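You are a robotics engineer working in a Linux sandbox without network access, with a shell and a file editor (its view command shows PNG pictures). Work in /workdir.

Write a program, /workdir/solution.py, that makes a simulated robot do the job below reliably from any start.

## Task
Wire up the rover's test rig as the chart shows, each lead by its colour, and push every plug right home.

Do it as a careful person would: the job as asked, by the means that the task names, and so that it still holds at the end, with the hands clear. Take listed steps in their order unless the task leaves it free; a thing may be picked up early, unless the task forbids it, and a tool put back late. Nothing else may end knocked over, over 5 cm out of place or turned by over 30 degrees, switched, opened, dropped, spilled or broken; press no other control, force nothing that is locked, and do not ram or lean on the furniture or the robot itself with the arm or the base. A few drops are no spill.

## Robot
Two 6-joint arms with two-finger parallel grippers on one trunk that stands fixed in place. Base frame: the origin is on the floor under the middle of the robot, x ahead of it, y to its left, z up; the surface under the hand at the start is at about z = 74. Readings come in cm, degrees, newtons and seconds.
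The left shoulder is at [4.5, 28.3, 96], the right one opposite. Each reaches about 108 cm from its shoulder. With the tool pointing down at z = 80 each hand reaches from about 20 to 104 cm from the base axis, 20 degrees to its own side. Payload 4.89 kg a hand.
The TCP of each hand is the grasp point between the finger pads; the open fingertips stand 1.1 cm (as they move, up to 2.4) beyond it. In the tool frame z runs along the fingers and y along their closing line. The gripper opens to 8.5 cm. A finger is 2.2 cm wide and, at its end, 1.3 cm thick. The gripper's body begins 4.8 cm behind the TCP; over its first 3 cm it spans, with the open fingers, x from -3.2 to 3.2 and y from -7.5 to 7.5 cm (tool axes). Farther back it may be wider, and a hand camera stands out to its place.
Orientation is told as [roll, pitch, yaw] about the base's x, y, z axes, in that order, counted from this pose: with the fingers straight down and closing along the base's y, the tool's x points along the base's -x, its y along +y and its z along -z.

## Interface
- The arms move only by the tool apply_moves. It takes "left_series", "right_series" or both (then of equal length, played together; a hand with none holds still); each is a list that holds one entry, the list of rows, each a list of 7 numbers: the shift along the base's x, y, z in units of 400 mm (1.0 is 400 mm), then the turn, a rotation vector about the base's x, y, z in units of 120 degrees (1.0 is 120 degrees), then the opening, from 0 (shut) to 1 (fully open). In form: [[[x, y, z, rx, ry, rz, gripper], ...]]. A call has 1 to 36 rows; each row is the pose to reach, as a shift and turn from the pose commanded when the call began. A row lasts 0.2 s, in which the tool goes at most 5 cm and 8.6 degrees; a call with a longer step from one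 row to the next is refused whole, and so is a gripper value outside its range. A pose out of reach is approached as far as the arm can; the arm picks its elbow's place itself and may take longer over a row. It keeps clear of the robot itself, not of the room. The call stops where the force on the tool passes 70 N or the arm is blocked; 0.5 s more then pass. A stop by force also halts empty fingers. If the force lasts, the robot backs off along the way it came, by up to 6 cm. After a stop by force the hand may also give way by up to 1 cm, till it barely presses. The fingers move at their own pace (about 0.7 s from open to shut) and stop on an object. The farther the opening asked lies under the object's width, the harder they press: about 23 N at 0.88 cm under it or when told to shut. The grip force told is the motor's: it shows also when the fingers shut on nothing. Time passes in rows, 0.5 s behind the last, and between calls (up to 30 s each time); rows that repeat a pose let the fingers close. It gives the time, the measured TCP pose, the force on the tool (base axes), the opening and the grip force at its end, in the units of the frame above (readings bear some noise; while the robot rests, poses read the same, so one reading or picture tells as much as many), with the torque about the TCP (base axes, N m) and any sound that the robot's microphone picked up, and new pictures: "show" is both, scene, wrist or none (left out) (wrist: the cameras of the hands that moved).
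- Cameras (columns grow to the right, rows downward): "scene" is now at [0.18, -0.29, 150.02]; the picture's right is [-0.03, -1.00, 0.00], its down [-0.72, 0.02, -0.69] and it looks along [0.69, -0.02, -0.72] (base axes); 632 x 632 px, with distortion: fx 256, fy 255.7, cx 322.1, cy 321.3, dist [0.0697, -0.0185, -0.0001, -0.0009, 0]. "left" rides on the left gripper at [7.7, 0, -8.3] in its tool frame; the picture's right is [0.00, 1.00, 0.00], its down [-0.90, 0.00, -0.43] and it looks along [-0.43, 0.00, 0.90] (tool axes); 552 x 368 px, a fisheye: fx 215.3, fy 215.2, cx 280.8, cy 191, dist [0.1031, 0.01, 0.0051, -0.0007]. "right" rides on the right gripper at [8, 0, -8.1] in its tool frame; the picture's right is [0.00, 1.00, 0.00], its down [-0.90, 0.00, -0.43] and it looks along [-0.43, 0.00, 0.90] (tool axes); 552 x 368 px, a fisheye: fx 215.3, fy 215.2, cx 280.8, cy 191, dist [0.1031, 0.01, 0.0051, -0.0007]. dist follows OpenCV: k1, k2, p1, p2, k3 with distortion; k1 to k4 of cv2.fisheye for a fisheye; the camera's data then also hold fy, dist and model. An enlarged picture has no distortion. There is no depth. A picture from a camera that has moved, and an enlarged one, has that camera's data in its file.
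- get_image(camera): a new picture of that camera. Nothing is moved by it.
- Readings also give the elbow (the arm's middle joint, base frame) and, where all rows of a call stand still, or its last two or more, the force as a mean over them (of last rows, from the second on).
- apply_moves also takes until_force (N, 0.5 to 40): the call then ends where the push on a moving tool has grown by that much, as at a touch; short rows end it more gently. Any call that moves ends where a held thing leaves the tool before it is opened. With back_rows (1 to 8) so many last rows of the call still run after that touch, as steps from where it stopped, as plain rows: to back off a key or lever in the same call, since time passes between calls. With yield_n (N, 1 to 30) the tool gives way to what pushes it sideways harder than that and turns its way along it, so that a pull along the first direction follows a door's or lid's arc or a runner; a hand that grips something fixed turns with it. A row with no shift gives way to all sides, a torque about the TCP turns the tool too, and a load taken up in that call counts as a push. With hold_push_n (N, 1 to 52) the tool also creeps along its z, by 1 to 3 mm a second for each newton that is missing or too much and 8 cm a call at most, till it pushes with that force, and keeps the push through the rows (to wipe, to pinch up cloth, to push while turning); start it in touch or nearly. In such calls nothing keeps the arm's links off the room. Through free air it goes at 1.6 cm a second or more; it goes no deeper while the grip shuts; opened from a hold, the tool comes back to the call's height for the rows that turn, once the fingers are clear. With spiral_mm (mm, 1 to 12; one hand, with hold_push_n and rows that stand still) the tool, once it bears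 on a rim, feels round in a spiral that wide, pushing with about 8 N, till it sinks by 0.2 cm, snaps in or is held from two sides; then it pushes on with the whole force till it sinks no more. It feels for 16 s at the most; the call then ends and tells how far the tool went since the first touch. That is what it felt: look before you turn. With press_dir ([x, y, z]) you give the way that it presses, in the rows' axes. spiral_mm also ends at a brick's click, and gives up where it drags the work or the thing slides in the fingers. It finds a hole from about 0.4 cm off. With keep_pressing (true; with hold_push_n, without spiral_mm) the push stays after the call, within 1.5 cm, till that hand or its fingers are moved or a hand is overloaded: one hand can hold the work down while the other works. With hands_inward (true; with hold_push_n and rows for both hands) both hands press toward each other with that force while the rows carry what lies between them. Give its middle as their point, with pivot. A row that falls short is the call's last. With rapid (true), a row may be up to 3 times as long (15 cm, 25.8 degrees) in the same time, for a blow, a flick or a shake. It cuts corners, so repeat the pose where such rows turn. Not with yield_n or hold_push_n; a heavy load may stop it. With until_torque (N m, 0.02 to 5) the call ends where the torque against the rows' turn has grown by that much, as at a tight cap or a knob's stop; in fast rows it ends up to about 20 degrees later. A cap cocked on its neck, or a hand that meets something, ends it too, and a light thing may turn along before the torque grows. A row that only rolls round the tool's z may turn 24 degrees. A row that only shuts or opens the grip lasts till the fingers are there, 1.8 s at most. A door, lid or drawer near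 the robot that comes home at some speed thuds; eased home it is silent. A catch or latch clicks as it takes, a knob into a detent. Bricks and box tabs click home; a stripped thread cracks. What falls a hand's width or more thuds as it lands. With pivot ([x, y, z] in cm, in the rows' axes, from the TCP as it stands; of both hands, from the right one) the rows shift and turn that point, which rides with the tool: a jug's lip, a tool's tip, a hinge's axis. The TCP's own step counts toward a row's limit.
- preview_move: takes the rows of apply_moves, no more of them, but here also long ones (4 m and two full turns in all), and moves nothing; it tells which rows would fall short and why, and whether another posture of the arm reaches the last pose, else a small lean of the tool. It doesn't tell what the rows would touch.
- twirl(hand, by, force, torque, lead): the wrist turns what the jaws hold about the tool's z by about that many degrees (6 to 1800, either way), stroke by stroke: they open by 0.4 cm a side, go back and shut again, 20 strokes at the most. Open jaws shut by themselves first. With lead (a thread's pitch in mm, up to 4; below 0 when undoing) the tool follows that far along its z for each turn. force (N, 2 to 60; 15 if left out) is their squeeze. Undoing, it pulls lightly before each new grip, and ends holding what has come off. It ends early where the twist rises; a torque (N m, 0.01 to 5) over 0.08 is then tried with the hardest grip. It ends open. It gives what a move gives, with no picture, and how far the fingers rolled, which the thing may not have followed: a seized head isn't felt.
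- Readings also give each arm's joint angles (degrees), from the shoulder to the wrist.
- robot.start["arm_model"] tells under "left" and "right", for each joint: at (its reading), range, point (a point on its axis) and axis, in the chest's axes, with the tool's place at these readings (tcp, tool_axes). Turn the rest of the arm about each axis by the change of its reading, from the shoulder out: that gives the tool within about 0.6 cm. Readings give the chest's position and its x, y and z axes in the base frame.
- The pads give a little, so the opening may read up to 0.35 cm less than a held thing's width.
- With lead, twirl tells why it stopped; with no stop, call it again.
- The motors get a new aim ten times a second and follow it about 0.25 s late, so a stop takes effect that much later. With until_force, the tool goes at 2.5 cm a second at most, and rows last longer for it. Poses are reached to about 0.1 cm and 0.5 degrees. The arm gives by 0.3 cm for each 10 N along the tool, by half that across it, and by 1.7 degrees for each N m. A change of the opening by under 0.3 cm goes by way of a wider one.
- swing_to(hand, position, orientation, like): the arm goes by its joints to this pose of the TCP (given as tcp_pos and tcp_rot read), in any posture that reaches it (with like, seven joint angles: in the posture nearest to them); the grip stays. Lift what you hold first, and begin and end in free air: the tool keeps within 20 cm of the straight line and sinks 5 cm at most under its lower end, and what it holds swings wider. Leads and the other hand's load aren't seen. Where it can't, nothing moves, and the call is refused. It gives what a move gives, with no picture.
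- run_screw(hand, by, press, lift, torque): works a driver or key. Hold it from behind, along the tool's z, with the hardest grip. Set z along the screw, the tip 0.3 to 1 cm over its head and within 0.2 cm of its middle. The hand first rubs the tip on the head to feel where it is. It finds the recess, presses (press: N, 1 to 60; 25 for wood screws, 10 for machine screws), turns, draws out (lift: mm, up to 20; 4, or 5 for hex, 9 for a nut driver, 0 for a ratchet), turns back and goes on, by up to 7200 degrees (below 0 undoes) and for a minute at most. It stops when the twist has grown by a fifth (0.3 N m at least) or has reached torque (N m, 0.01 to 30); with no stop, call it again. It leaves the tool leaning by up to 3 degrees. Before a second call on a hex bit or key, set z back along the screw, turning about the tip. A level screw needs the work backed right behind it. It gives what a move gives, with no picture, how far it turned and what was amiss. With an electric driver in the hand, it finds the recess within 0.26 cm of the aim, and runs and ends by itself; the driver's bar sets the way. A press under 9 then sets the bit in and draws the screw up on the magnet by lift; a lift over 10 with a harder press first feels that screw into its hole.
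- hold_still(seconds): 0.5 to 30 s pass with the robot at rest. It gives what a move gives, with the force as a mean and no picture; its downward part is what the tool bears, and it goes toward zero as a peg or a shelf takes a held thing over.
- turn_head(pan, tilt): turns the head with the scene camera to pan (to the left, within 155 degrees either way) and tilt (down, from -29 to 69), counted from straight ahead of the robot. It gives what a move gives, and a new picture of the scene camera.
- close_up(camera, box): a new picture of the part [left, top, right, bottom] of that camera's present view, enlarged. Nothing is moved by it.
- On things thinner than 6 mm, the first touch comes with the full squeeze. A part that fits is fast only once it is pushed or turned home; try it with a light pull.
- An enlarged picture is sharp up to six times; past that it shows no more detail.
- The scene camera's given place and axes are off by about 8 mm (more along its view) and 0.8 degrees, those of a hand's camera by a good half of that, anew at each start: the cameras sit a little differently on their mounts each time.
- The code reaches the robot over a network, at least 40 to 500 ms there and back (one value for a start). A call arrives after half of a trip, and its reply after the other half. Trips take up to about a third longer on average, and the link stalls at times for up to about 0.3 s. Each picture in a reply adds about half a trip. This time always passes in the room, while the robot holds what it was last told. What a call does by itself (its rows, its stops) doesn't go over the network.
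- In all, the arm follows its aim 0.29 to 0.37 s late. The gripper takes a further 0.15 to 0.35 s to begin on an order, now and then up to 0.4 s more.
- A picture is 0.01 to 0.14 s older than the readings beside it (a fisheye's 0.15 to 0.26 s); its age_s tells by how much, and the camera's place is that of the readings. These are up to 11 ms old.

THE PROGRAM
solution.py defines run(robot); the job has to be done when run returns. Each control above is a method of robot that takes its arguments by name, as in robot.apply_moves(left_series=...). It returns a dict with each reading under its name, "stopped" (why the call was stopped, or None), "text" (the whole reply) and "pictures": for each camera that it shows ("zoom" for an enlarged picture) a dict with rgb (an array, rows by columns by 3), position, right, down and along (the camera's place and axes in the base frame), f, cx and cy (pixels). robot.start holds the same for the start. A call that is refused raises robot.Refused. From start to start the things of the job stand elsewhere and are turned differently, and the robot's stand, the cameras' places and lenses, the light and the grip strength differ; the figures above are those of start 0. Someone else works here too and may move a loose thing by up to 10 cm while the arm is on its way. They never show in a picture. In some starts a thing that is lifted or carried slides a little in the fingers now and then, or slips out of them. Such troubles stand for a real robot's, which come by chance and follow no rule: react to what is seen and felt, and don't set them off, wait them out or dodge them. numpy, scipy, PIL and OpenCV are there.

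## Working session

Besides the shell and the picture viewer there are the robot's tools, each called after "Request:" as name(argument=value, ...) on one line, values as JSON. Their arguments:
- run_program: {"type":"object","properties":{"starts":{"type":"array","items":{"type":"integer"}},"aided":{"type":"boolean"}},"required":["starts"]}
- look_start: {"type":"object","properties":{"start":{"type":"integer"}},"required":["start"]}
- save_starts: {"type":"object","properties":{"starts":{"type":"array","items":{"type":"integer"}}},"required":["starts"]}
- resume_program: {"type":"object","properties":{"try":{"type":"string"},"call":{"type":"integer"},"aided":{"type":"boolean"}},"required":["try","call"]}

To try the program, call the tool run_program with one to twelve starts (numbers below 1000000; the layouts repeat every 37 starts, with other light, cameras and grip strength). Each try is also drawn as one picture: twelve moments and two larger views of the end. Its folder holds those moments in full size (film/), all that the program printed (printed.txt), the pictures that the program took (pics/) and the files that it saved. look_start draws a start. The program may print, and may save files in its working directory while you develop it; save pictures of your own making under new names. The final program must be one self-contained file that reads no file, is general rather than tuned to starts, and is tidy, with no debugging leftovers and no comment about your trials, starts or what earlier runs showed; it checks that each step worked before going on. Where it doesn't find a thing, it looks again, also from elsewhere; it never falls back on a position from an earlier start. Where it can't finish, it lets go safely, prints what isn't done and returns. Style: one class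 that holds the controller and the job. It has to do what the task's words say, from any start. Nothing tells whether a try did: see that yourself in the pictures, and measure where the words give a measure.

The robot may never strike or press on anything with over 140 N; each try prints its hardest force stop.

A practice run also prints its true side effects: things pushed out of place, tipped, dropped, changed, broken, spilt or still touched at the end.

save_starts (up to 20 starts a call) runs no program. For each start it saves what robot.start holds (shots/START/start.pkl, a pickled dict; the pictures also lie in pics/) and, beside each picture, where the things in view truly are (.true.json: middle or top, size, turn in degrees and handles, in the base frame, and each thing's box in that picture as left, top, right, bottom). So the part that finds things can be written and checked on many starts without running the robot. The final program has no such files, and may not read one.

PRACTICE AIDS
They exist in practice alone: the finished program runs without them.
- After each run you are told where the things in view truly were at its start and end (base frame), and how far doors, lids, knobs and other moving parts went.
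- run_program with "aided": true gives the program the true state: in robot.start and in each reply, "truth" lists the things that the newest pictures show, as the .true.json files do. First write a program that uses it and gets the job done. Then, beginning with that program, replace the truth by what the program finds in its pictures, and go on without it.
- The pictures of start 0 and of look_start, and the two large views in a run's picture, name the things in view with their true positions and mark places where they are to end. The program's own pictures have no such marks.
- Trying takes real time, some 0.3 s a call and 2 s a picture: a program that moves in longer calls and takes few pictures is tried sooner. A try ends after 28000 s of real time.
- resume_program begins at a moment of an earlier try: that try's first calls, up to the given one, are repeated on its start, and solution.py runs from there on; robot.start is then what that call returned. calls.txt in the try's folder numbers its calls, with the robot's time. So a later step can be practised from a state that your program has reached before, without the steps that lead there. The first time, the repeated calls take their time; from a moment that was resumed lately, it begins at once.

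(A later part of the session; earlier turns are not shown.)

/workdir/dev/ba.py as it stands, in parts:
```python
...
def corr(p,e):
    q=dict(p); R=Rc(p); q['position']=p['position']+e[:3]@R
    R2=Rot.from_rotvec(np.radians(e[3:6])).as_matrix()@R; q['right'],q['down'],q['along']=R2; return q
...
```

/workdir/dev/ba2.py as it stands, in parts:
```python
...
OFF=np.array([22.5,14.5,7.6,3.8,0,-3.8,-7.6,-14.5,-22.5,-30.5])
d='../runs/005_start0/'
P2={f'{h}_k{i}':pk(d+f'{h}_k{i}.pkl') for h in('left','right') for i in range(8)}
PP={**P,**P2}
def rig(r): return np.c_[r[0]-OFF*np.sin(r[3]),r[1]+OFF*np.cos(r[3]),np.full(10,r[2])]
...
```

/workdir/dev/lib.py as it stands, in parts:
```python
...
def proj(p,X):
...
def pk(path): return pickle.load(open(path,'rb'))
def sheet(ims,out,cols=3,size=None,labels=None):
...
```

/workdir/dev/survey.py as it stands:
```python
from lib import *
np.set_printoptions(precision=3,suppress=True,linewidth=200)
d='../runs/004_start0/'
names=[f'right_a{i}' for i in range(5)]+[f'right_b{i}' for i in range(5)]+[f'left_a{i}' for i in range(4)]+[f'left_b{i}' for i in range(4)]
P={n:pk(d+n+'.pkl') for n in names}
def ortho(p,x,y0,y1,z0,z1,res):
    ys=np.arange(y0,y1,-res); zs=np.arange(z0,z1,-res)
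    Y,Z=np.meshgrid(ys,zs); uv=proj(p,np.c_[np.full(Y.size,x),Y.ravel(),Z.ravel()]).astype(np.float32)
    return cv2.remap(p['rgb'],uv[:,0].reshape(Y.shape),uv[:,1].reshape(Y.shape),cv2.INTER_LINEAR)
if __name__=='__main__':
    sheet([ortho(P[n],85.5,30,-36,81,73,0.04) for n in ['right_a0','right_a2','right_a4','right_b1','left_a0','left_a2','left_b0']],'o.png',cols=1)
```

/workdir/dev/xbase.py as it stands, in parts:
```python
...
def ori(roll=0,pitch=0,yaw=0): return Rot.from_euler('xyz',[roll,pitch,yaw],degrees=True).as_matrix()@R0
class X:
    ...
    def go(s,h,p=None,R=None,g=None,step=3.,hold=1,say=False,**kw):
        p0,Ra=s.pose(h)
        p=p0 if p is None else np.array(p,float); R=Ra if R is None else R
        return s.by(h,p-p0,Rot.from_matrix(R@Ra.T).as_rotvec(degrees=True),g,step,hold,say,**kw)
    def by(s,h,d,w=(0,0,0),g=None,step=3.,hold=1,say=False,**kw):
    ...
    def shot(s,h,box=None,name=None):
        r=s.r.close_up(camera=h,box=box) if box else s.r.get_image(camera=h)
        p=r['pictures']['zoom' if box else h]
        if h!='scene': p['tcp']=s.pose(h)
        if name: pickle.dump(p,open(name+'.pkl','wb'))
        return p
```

View /workdir/dev/o.png

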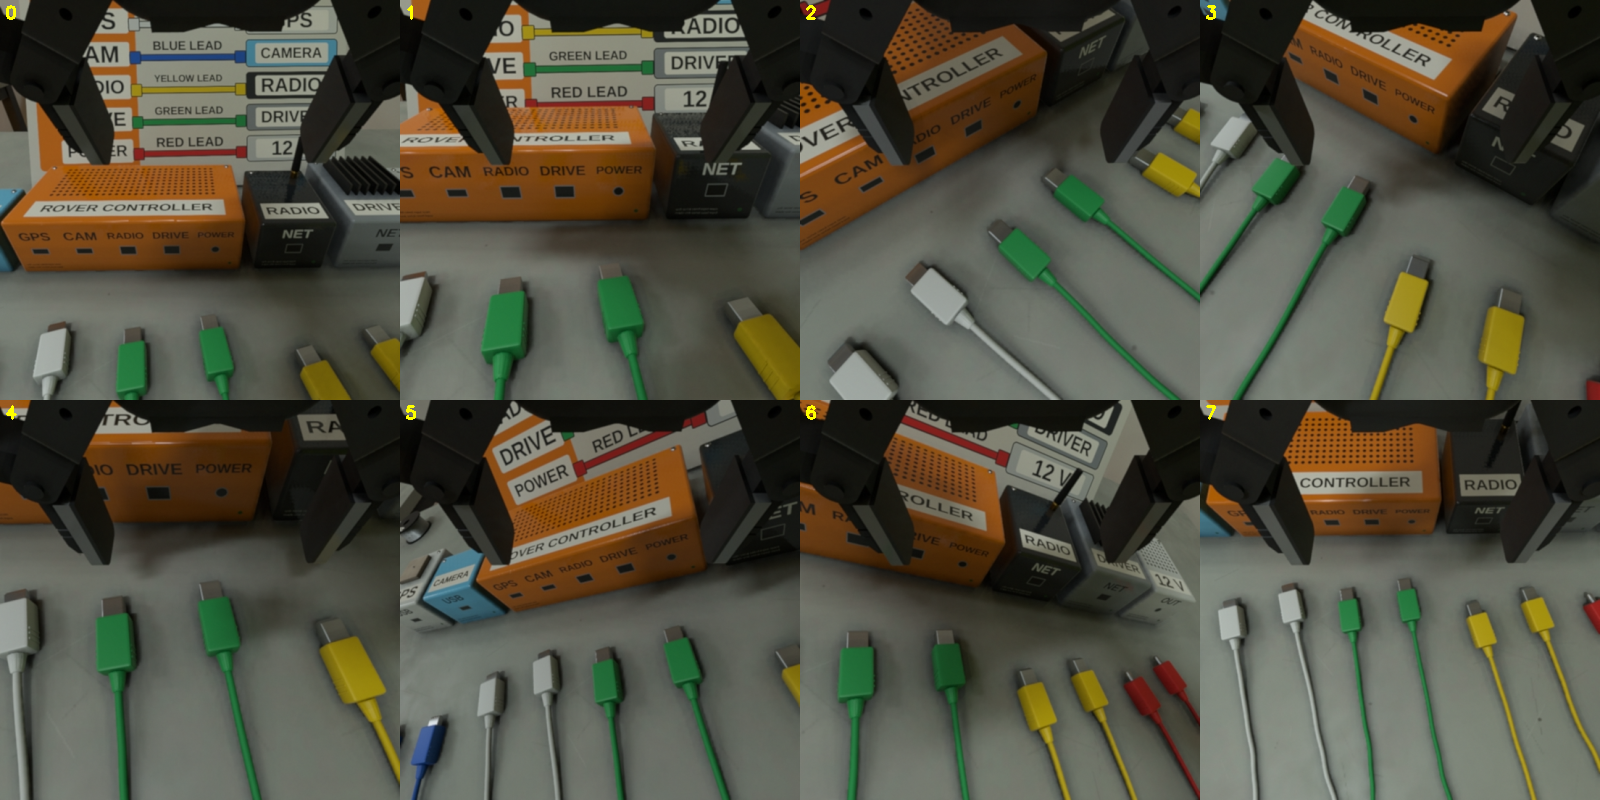

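```bash
cd /workdir; cat dev/xbase.py > solution.py; cat >> solution.py <<'E'
def run(robot):
    x=X(robot); h='right'; x.grip[h]=0
    def fine(p):
        x.go(h,p,ori()); x.go(h,p,ori())
    for dy,dz in [(.4,0),(.25,0),(.15,0),(-.25,0),(-.15,0),(0,.25),(0,.15),(0,-.25),(0,-.15),(0,0)]:
        fine([80.7,-12.91+dy,78.86+dz])
        print('---',dy,dz,x.st['right_tcp_pos'])
        x.by(h,[2.4,0,0],step=.1,until_force=5,say=True,hold=0)
        if dy==.4: x.shot(h,[220,190,340,310],'t0')
        if (dy,dz)!=(0,0): x.go(h,[80.7,-12.91+dy,78.86+dz],step=.5)
    x.shot(h,[220,190,340,310],'t1')
    for i in range(8):
        x.by(h,[.15,0,0],hold=2,say=True)
        if x.st['right_contact_force'][0]<-25: break
    x.shot(h,[220,190,340,310],'t2')
E
```

```text
(no output)
```

Request:
resume_program(try="005_start0", call=45, aided=true)

```text
start 0: the program ran to its end; ended at 151 s after 50 calls; force stops 0; side effects: rig yellow lead b is still touched; picture: runs/006_start0/film.png
truly, at the start (base frame, cm): white lead middle [64.0, 4.8, 74.3]; white plug middle [75.2, 10.8, 74.6], turned -75.0 degrees; white plug middle [76.7, 5.4, 74.6], turned -75.0 degrees; blue lead middle [58.8, 17.7, 74.3]; blue plug middle [70.7, 22.2, 74.6], turned -82.0 degrees; blue plug middle [71.5, 16.7, 74.6], turned -82.0 degrees; yellow lead middle [62.9, -18.1, 74.3]; yellow plug middle [74.4, -12.3, 74.6], turned -76.0 degrees; yellow plug middle [75.8, -17.7, 74.6], turned -76.0 degrees; green lead middle [63.9, -4.9, 74.3]; green plug middle [75.9, -0.1, 74.6], turned -80.0 degrees; green plug middle [76.9, -5.6, 74.6], turned -80.0 degrees; red lead middle [64.9, -31.2, 74.3]; red plug middle [75.5, -24.0, 74.6], turned -68.0 degrees; red plug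 middle [77.5, -29.2, 74.6], turned -68.0 degrees
truly, at the end (base frame, cm): white lead middle [64.0, 4.8, 74.3]; white plug middle [75.2, 10.8, 74.6], turned -75.0 degrees; white plug middle [76.7, 5.4, 74.6], turned -75.0 degrees; blue lead middle [58.8, 17.7, 74.3]; blue plug middle [70.7, 22.2, 74.6], turned -82.0 degrees; blue plug middle [71.5, 16.7, 74.6], turned -82.0 degrees; yellow lead middle [69.0, -13.2, 75.0]; yellow plug middle [78.9, -8.9, 74.6], turned -90.0 degrees; yellow plug middle [83.1, -12.9, 77.0], turned -90.0 degrees; green lead middle [63.9, -4.9, 74.3]; green plug middle [75.9, -0.1, 74.6], turned -80.0 degrees; green plug middle [76.9, -5.6, 74.6], turned -80.0 degrees; red lead middle [64.9, -31.2, 74.3]; red plug middle [75.5, -24.0, 74.6], turned -68.0 degrees; red plug middle [77.5, -29.2, 74.6], turned -68.0 degrees; wiring chart middle [108.3, -3.5, 87.3], turned -88.0 degrees
 z of: [160.0, -180.0] | stopped in row 14 (right hand): the force on the tool changed by as much as was asked; the commanded pose now lies on the row's line, as far along as the tool got
time_s: 140.3 | tcp_pos: [81.87, -12.97, 78.99] | tcp_rot: [0.0, 0.2, 0.2] | contact_force: [-3.3, -0.1, 2.8] | mean force: [-2.29, -0.34, 0.88] | ft_torque: [0.03, 0.03, -0.02] | finger_gap: 1.83 | gripper_force: 22.8 | right joints allow a turn about the tool's z of: [160.0, -180.0]
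time_s: 141.7 | tcp_pos: [81.98, -12.96, 78.98] | tcp_rot: [0.0, 0.2, 0.2] | contact_force: [-2.8, 0.8, 2.9] | mean force: [-3.37, -0.12, 2.32] | ft_torque: [0.0, 0.02, 0.0] | finger_gap: 1.83 | gripper_force: 23.0 | right joints allow a turn about the tool's z of: [160.0, -180.0]
time_s: 143.2 | tcp_pos: [82.08, -12.97, 78.98] | tcp_rot: [0.0, 0.4, 0.2] | contact_force: [-6.9, -0.6, 1.9] | mean force: [-6.63, -0.66, 2.19] | ft_torque: [-0.02, 0.09, -0.02] | finger_gap: 1.83 | gripper_force: 23.2 | right joints allow a turn about the tool's z of: [160.0, -180.0]
time_s: 144.7 | tcp_pos: [82.13, -12.94, 78.96] | tcp_rot: [0.0, 0.4, 0.2] | contact_force: [-8.3, -1.6, 3.9] | mean force: [-8.95, -1.0, 3.58] | ft_torque: [-0.02, 0.06, -0.02] | finger_gap: 1.83 | gripper_force: 22.5 | right joints allow a turn about the tool's z of: [160.0, -180.0]
time_s: 146.2 | tcp_pos: [82.24, -12.93, 78.99] | tcp_rot: [-0.1, 0.5, 0.2] | contact_force: [-10.7, -1.7, 2.4] | mean force: [-10.77, -1.63, 3.22] | ft_torque: [-0.03, 0.1, -0.05] | finger_gap: 1.83 | gripper_force: 22.5 | right joints allow a turn about the tool's z of: [160.0, -180.0]
time_s: 147.6 | tcp_pos: [82.39, -12.96, 78.96] | tcp_rot: [-0.1, 0.4, 0.2] | contact_force: [-11.3, -1.4, 4.3] | mean force: [-13.29, -1.66, 4.61] | ft_torque: [-0.04, 0.01, -0.03] | finger_gap: 1.83 | gripper_force: 22.4 | right joints allow a turn about the tool's z of: [160.0, -180.0]
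time_s: 149.1 | tcp_pos: [82.52, -12.94, 78.95] | tcp_rot: [-0.1, 0.6, 0.2] | contact_force: [-10.5, -1.1, 1.7] | mean force: [-11.68, -1.63, 1.99] | ft_torque: [0.01, 0.1, -0.04] | finger_gap: 1.83 | gripper_force: 23.0 | right joints allow a turn about the tool's z of: [160.0, -180.0]
time_s: 150.6 | tcp_pos: [82.67, -12.94, 78.97] | tcp_rot: [-0.1, 0.5, 0.2] | contact_force: [-13.6, -2.0, 3.9] | mean force: [-13.26, -1.69, 3.61] | ft_torque: [-0.05, 0.09, -0.04] | finger_gap: 1.83 | gripper_force: 23.1 | right joints allow a turn about the tool's z of: [160.0, -180.0] | heard: snap
```

```bash
cd /workdir; sed -e 's/| right joints.*\]//; s/tcp_//g; s/finger_//; s/gripper_force/gf/; s/ft_torque/T/; s/contact_force/F/; s/(right hand).*//' runs/006_start0/printed.txt | head -22;  cd dev; python3 -c "
from lib import *
d='../runs/006_start0/'
P=[pk(d+n+'.pkl') for n in ['t0','t1','t2']]
sheet([p['rgb'][::-1,::-1] for p in P],'o.png',size=(552,552))"
```

```text
--- 0.4 0 [80.76, -12.47, 78.82]
time_s: 71.1 | pos: [81.37, -12.36, 78.86] | rot: [0.0, 0.0, -0.2] | F: [-1.4, 0.2, 0.0] | T: [-0.03, 0.03, 0.01] | gap: 1.83 | gf: 22.8  | stopped in row 8 
--- 0.25 0 [80.67, -12.7, 78.83]
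time_s: 78.3 | pos: [81.37, -12.63, 78.91] | rot: [0.0, 0.0, -0.2] | F: [-1.5, -0.2, -0.8] | T: [0.03, 0.03, 0.01] | gap: 1.83 | gf: 23.5  | stopped in row 11 
--- 0.15 0 [80.73, -12.79, 78.88]
time_s: 85.8 | pos: [81.79, -12.95, 78.83] | rot: [-0.1, 0.1, -0.3] | F: [0.3, -0.2, -0.2] | T: [-0.04, -0.02, -0.02] | gap: 1.83 | gf: 22.8  | stopped in row 13 
--- -0.25 0 [80.71, -13.16, 78.83]
time_s: 93.6 | pos: [81.79, -13.04, 78.86] | rot: [0.1, 0.3, 0.4] | F: [0.4, 0.0, -0.2] | T: [0.02, -0.01, 0.05] | gap: 1.83 | gf: 23.1  | stopped in row 14 
--- -0.15 0 [80.69, -13.02, 78.78]
time_s: 101.5 | pos: [81.93, -12.97, 78.78] | rot: [0.1, -0.3, -0.1] | F: [3.3, 1.0, -0.9] | T: [0.03, -0.07, -0.01] | gap: 1.83 | gf: 22.5  | stopped in row 15 
--- 0 0.25 [80.84, -12.95, 79.12]
time_s: 108.6 | pos: [81.55, -12.93, 78.95] | rot: [0.0, 0.2, -0.1] | F: [0.3, -0.7, -2.2] | T: [0.0, 0.06, -0.04] | gap: 1.83 | gf: 22.8  | stopped in row 11 
--- 0 0.15 [80.71, -12.97, 79.03]
time_s: 116.4 | pos: [81.92, -12.94, 78.97] | rot: [0.0, 0.1, -0.1] | F: [3.2, 0.5, -1.0] | T: [-0.01, -0.04, 0.03] | gap: 1.83 | gf: 22.9  | stopped in row 15 
--- 0 -0.25 [80.66, -12.99, 78.56]
time_s: 123.6 | pos: [81.41, -12.87, 78.61] | rot: [0.0, 0.3, -0.1] | F: [-1.6, -0.7, -0.3] | T: [-0.02, 0.02, 0.03] | gap: 1.83 | gf: 22.9  | stopped in row 11 
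--- 0 -0.15 [80.72, -12.98, 78.76]
time_s: 130.8 | pos: [81.58, -12.92, 78.8] | rot: [0.0, 0.2, -0.1] | F: [-0.7, -1.1, -0.1] | T: [0.04, 0.0, -0.03] | gap: 1.83 | gf: 22.8  | stopped in row 12 
--- 0 0 [80.79, -12.92, 78.88]
time_s: 138.4 | pos: [81.86, -12.97, 78.98] | rot: [0.0, 0.0, 0.2] | F: [1.8, -0.1, 0.0] | T: [0.02, -0.03, 0.0] | gap: 1.83 | gf: 22.8  | stopped in row 14 
time_s: 140.3 | pos: [81.87, -12.97, 78.99] | rot: [0.0, 0.2, 0.2] | F: [-3.3, -0.1, 2.8] | mean force: [-2.29, -0.34, 0.88] | T: [0.03, 0.03, -0.02] | gap: 1.83 | gf: 22.8 
time_s: 141.7 | pos: [81.98, -12.96, 78.98] | rot: [0.0, 0.2, 0.2] | F: [-2.8, 0.8, 2.9] | mean force: [-3.37, -0.12, 2.32] | T: [0.0, 0.02, 0.0] | gap: 1.83 | gf: 23.0 
```

View /workdir/dev/o.png

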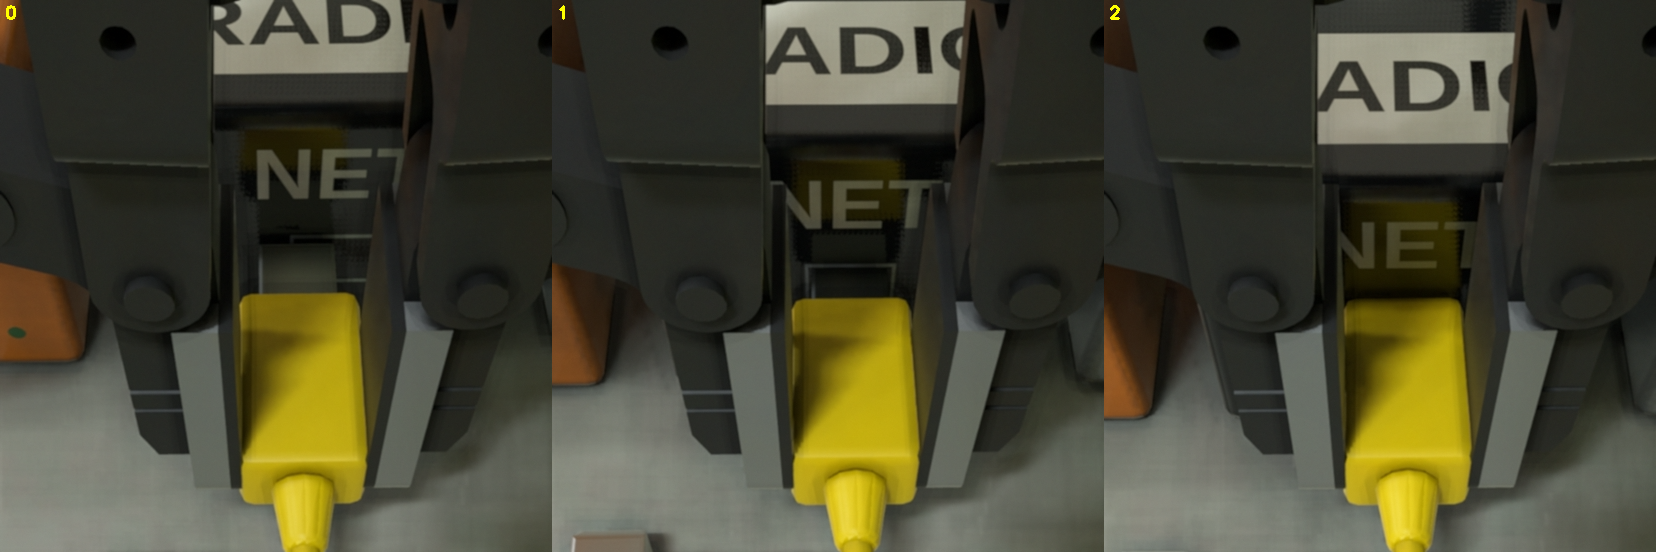

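```bash
cd /workdir/dev; cat > ba3.py <<'E'
exec(open('ba2.py').read().split('print(S,S')[0])
def corr2(p,e):
    q=corr(p,e); q['f']=p['f']*(1+e[6]/100); return q
for use_f in (0,1):
  for sel in ('all','k'):
    ob=[o for o in obs if sel=='all' or '_k' in o[0]]
    def res(x):
        S=rig(x[:4]); E={'l':x[4:11]*[1,1,1,1,1,1,use_f],'r':x[11:18]*[1,1,1,1,1,1,use_f]}
        S2=rig(x[:4]+np.r_[x[18:21],0])
        Q={n:corr2(p,E[n[0]]) for n,p in PP.items()}
        return np.r_[np.concatenate([proj(Q[n],(S if n[0]=='l' else S2)[i])[0]-uv for n,i,uv in ob]),x[4:]*.1]
    o=least_squares(res,np.r_[84.5,1.58,76.9,0,E['l'],0,E['r'],0,0,0,0],loss='cauchy',f_scale=.5)
    print(use_f,sel,np.sqrt(np.mean(o.fun**2)),o.x)
E
python3 ba3.py; cd ..; tail -3 runs/006_start0/calls.txt;  cat dev/xbase.py > solution.py; cat >> solution.py <<'E'
def run(robot):
    x=X(robot); h='right'; x.grip[h]=0
    for i in range(6):
        x.by(h,[.1,0,0],hold=2,say=True)
        if x.st['right_contact_force'][0]<-25: break
    x.shot(h,[220,190,340,310],'t0')
    for i in range(9):
        x.by(h,[-.12,0,0],hold=2,say=True)
        if x.st['right_contact_force'][0]>5: break
    x.by(h,[.1,0,0],hold=2,say=True)
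    x.by(h,[0,0,0],g=2.3/8.5,hold=2,say=True)
    x.shot(h,[220,190,340,310],'t1')
    x.by(h,[0,0,4],hold=1,say=True)
    x.shot(h,[200,150,360,310],'t2')
E
sed -i "s/        print(' | '.join(l for l in r\['text'\].split('\\\\n') if not l.startswith((o,'chest','head',h+'_joint',h+'_elbow'))).replace(h+'_',''))/        print(' | '.join(l[:70] for l in r['text'].split('\\\\n') if not l.startswith((o,'chest','head',h+'_joint',h+' joint',h+'_elbow'))).replace(h+'_','').replace('tcp_','').replace('contact_force','F').replace('ft_torque','T').replace('gripper_force','gf').replace('finger_',''))/" dev/xbase.py solution.py; grep -n "join" dev/xbase.py
```

```text
0.15855421608324605 1.1641763293587815
0.1578508934612728 1.0881344780876248
0.15767679594300432 1.0925075428137347
0 all 0.29478589425133167 [84.502  1.601 76.905  0.    -0.464 -0.047 -0.236  0.13  -0.041  0.813  0.     0.508  0.948 -0.526  0.379  0.116 -0.582  0.    -0.048 -0.047 -0.043]
0 k 0.2155144995569979 [84.489  1.602 76.9   -0.002 -0.421 -0.044 -0.228  0.119  0.034  0.703 -0.     0.565  1.006 -0.522  0.235  0.268 -0.631  0.    -0.011 -0.055 -0.05 ]
1 all 0.2896241607841715 [84.506  1.601 76.902  0.    -0.466 -0.058 -0.34   0.156 -0.048  0.81   0.527  0.509  0.948 -0.525  0.378  0.117 -0.582 -0.006 -0.052 -0.048 -0.04 ]
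1 k 0.20732827668605264 [84.494  1.601 76.897 -0.001 -0.427 -0.057 -0.306  0.151  0.023  0.713  0.386  0.558  1.008 -0.531  0.23   0.252 -0.622  0.046 -0.017 -0.056 -0.047]
93 149.1 s apply_moves
94 150.6 s apply_moves
95 150.9 s close_up
30:        print(' | '.join(l[:70] for l in r['text'].split('\n') if not l.startswith((o,'chest','head',h+'_joint',h+' joint',h+'_elbow'))).replace(h+'_','').replace('tcp_','').replace('contact_force','F').replace('ft_torque','T').replace('gripper_force','gf').replace('finger_',''))
```

Request:
resume_program(try="006_start0", call=94, aided=true)

```text
start 0: the program ran to its end; ended at 175 s after 18 calls; force stops 0; side effects: none; picture: runs/007_start0/film.png
truly, at the start (base frame, cm): white lead middle [64.0, 4.8, 74.3]; white plug middle [75.2, 10.8, 74.6], turned -75.0 degrees; white plug middle [76.7, 5.4, 74.6], turned -75.0 degrees; blue lead middle [58.8, 17.7, 74.3]; blue plug middle [70.7, 22.2, 74.6], turned -82.0 degrees; blue plug middle [71.5, 16.7, 74.6], turned -82.0 degrees; yellow lead middle [62.9, -18.1, 74.3]; yellow plug middle [74.4, -12.3, 74.6], turned -76.0 degrees; yellow plug middle [75.8, -17.7, 74.6], turned -76.0 degrees; green lead middle [63.9, -4.9, 74.3]; green plug middle [75.9, -0.1, 74.6], turned -80.0 degrees; green plug middle [76.9, -5.6, 74.6], turned -80.0 degrees; red lead middle [64.9, -31.2, 74.3]; red plug middle [75.5, -24.0, 74.6], turned -68.0 degrees; red plug middle [77.5, -29.2, 74.6], turned -68.0 degrees
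truly, at the end (base frame, cm): white lead middle [64.0, 4.8, 74.3]; white plug middle [75.2, 10.8, 74.6], turned -75.0 degrees; white plug middle [76.7, 5.4, 74.6], turned -75.0 degrees; blue lead middle [58.8, 17.7, 74.3]; blue plug middle [70.7, 22.2, 74.6], turned -82.0 degrees; blue plug middle [71.5, 16.7, 74.6], turned -82.0 degrees; yellow lead middle [68.9, -13.2, 74.8]; yellow plug middle [78.8, -8.9, 74.6], turned -90.0 degrees; yellow plug middle [83.1, -12.9, 76.8], turned -90.0 degrees; green lead middle [63.9, -4.9, 74.3]; green plug middle [75.9, -0.1, 74.6], turned -80.0 degrees; green plug middle [76.9, -5.6, 74.6], turned -80.0 degrees; red lead middle [64.9, -31.2, 74.3]; red plug middle [75.5, -24.0, 74.6], turned -68.0 degrees; red plug middle [77.5, -29.2, 74.6], turned -68.0 degrees; wiring chart middle [108.3, -3.5, 87.3], turned -88.0 degrees
.1, 0.1] | F: [-20.9, -3.0, 2.1] | mean force: [-21.11, -2.3, 2.9] | T: [-0.04, 0.24, -0.07] | gap: 1.77 | gf: 23.1
time_s: 153.1 | pos: [82.85, -12.94, 78.76] | rot: [-0.3, 1.3, 0.1] | F: [-23.0, -2.7, 2.9] | mean force: [-22.57, -2.67, 2.7] | T: [-0.07, 0.32, -0.07] | gap: 1.77 | gf: 22.9
time_s: 154.6 | pos: [82.9, -12.94, 78.73] | rot: [-0.2, 1.5, 0.1] | F: [-23.4, -2.6, 0.8] | mean force: [-23.83, -2.8, 1.66] | T: [-0.09, 0.48, -0.01] | gap: 1.77 | gf: 22.8
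time_s: 156.1 | pos: [82.95, -12.95, 78.73] | rot: [-0.1, 1.6, 0.1] | F: [-25.2, -3.3, 1.6] | mean force: [-25.16, -3.0, 1.25] | T: [-0.08, 0.48, -0.06] | gap: 1.77 | gf: 22.5
time_s: 157.9 | pos: [82.94, -12.95, 78.72] | rot: [-0.1, 1.5, 0.1] | F: [-20.9, -2.6, 0.4] | mean force: [-20.9, -2.73, 0.46] | T: [-0.04, 0.47, 0.0] | gap: 1.77 | gf: 22.6
time_s: 159.4 | pos: [82.94, -12.95, 78.72] | rot: [0.0, 1.4, 0.1] | F: [-18.3, -1.9, 0.9] | mean force: [-17.5, -2.06, 0.03] | T: [-0.05, 0.45, -0.03] | gap: 1.77 | gf: 22.7
time_s: 160.8 | pos: [82.93, -12.95, 78.71] | rot: [0.0, 1.1, 0.1] | F: [-11.2, -1.8, -0.7] | mean force: [-11.52, -1.32, -1.56] | T: [-0.02, 0.37, -0.02] | gap: 1.77 | gf: 22.9
time_s: 162.3 | pos: [82.92, -12.95, 78.7] | rot: [0.0, 0.9, 0.1] | F: [-7.0, -0.6, -2.6] | mean force: [-7.51, -0.75, -1.78] | T: [-0.06, 0.32, 0.01] | gap: 1.77 | gf: 23.0
time_s: 163.7 | pos: [82.91, -12.95, 78.7] | rot: [0.1, 0.8, 0.1] | F: [-2.9, -1.0, -4.8] | mean force: [-3.53, -0.33, -4.54] | T: [0.01, 0.25, 0.03] | gap: 1.77 | gf: 23.1
time_s: 165.2 | pos: [82.9, -12.96, 78.7] | rot: [0.1, 0.7, 0.1] | F: [-3.3, 0.3, -6.9] | mean force: [-2.3, 0.21, -7.29] | T: [-0.01, 0.26, 0.01] | gap: 1.77 | gf: 22.8
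time_s: 166.6 | pos: [82.9, -12.96, 78.71] | rot: [0.1, 0.5, 0.1] | F: [-0.5, 1.0, -8.3] | mean force: [-0.02, 0.3, -8.41] | T: [-0.02, 0.22, 0.0] | gap: 1.77 | gf: 23.1
time_s: 168.1 | pos: [82.88, -12.96, 78.74] | rot: [0.1, 0.1, 0.1] | F: [5.8, 0.5, -9.0] | mean force: [5.79, 0.47, -9.33] | T: [0.01, 0.1, 0.0] | gap: 1.77 | gf: 22.6
time_s: 169.6 | pos: [82.88, -12.96, 78.75] | rot: [0.1, 0.2, 0.1] | F: [2.3, 0.7, -7.3] | mean force: [2.66, 0.28, -7.55] | T: [-0.02, 0.16, 0.04] | gap: 1.77 | gf: 22.6
time_s: 172.3 | pos: [82.88, -12.96, 78.74] | rot: [0.1, 0.2, 0.1] | F: [0.3, -0.6, 0.2] | mean force: [-0.29, 0.07, -0.19] | T: [0.0, 0.02, 0.01] | gap: 2.32 | gf: 0.1
time_s: 174.2 | pos: [82.97, -13.07, 82.91] | rot: [0.1, 0.2, 0.1] | F: [-0.1, 0.5, -0.9] | T: [0.0, 0.02, 0.04] | gap: 2.32 | gf: 0.0
```

```bash
cd /workdir/dev; cat > meas.py <<'E'
from ba import *
E=pk('E0.pkl')
def top(p,c,yaw,z,res=.012,L=(3.6,-4.2),W=1.8):
    a=np.radians(yaw); u=np.array([np.cos(a),np.sin(a)]); v=np.array([-u[1],u[0]])
    A,B=np.meshgrid(np.arange(L[0],L[1],-res),np.arange(W,-W,-res),indexing='ij')
    XY=c+A[...,None]*u+B[...,None]*v
    uv=proj(p,np.c_[XY.reshape(-1,2),np.full(A.size,z)]).astype(np.float32)
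    im=cv2.remap(p['rgb'],uv[:,0].reshape(A.shape),uv[:,1].reshape(A.shape),cv2.INTER_LINEAR)
    for k in np.arange(-4,4,.5):
        y=int((L[0]-k)/res); cv2.line(im,(0,y),(30 if k%1==0 else 12,y),(255,255,255),1)
        if k%1==0: cv2.putText(im,'%d'%k,(32,y+4),0,.4,(255,255,255))
    return im
d='../runs/005_start0/'
g=lambda n,h='r':corr(pk(d+n+'.pkl'),E[h])
ims=[top(g('p0'),[75.8,-17.7],14,75.3),top(g('p0'),[75.8,-17.7],14,74.65),top(g('p0'),[75.5,-24],22,75.3),top(g('p0'),[75.5,-24],22,74.65),top(g('left_k0','l'),[75.2,10.8],15,75.3),top(g('left_k0','l'),[75.2,10.8],15,74.8)]
sheet(ims,'o.png',cols=6)
d='../runs/007_start0/'
sheet([pk(d+n+'.pkl')['rgb'][::-1,::-1] for n in ['t0','t1','t2']],'o2.png',size=(400,400))
E
python3 meas.py
```

```text
(no output)
```

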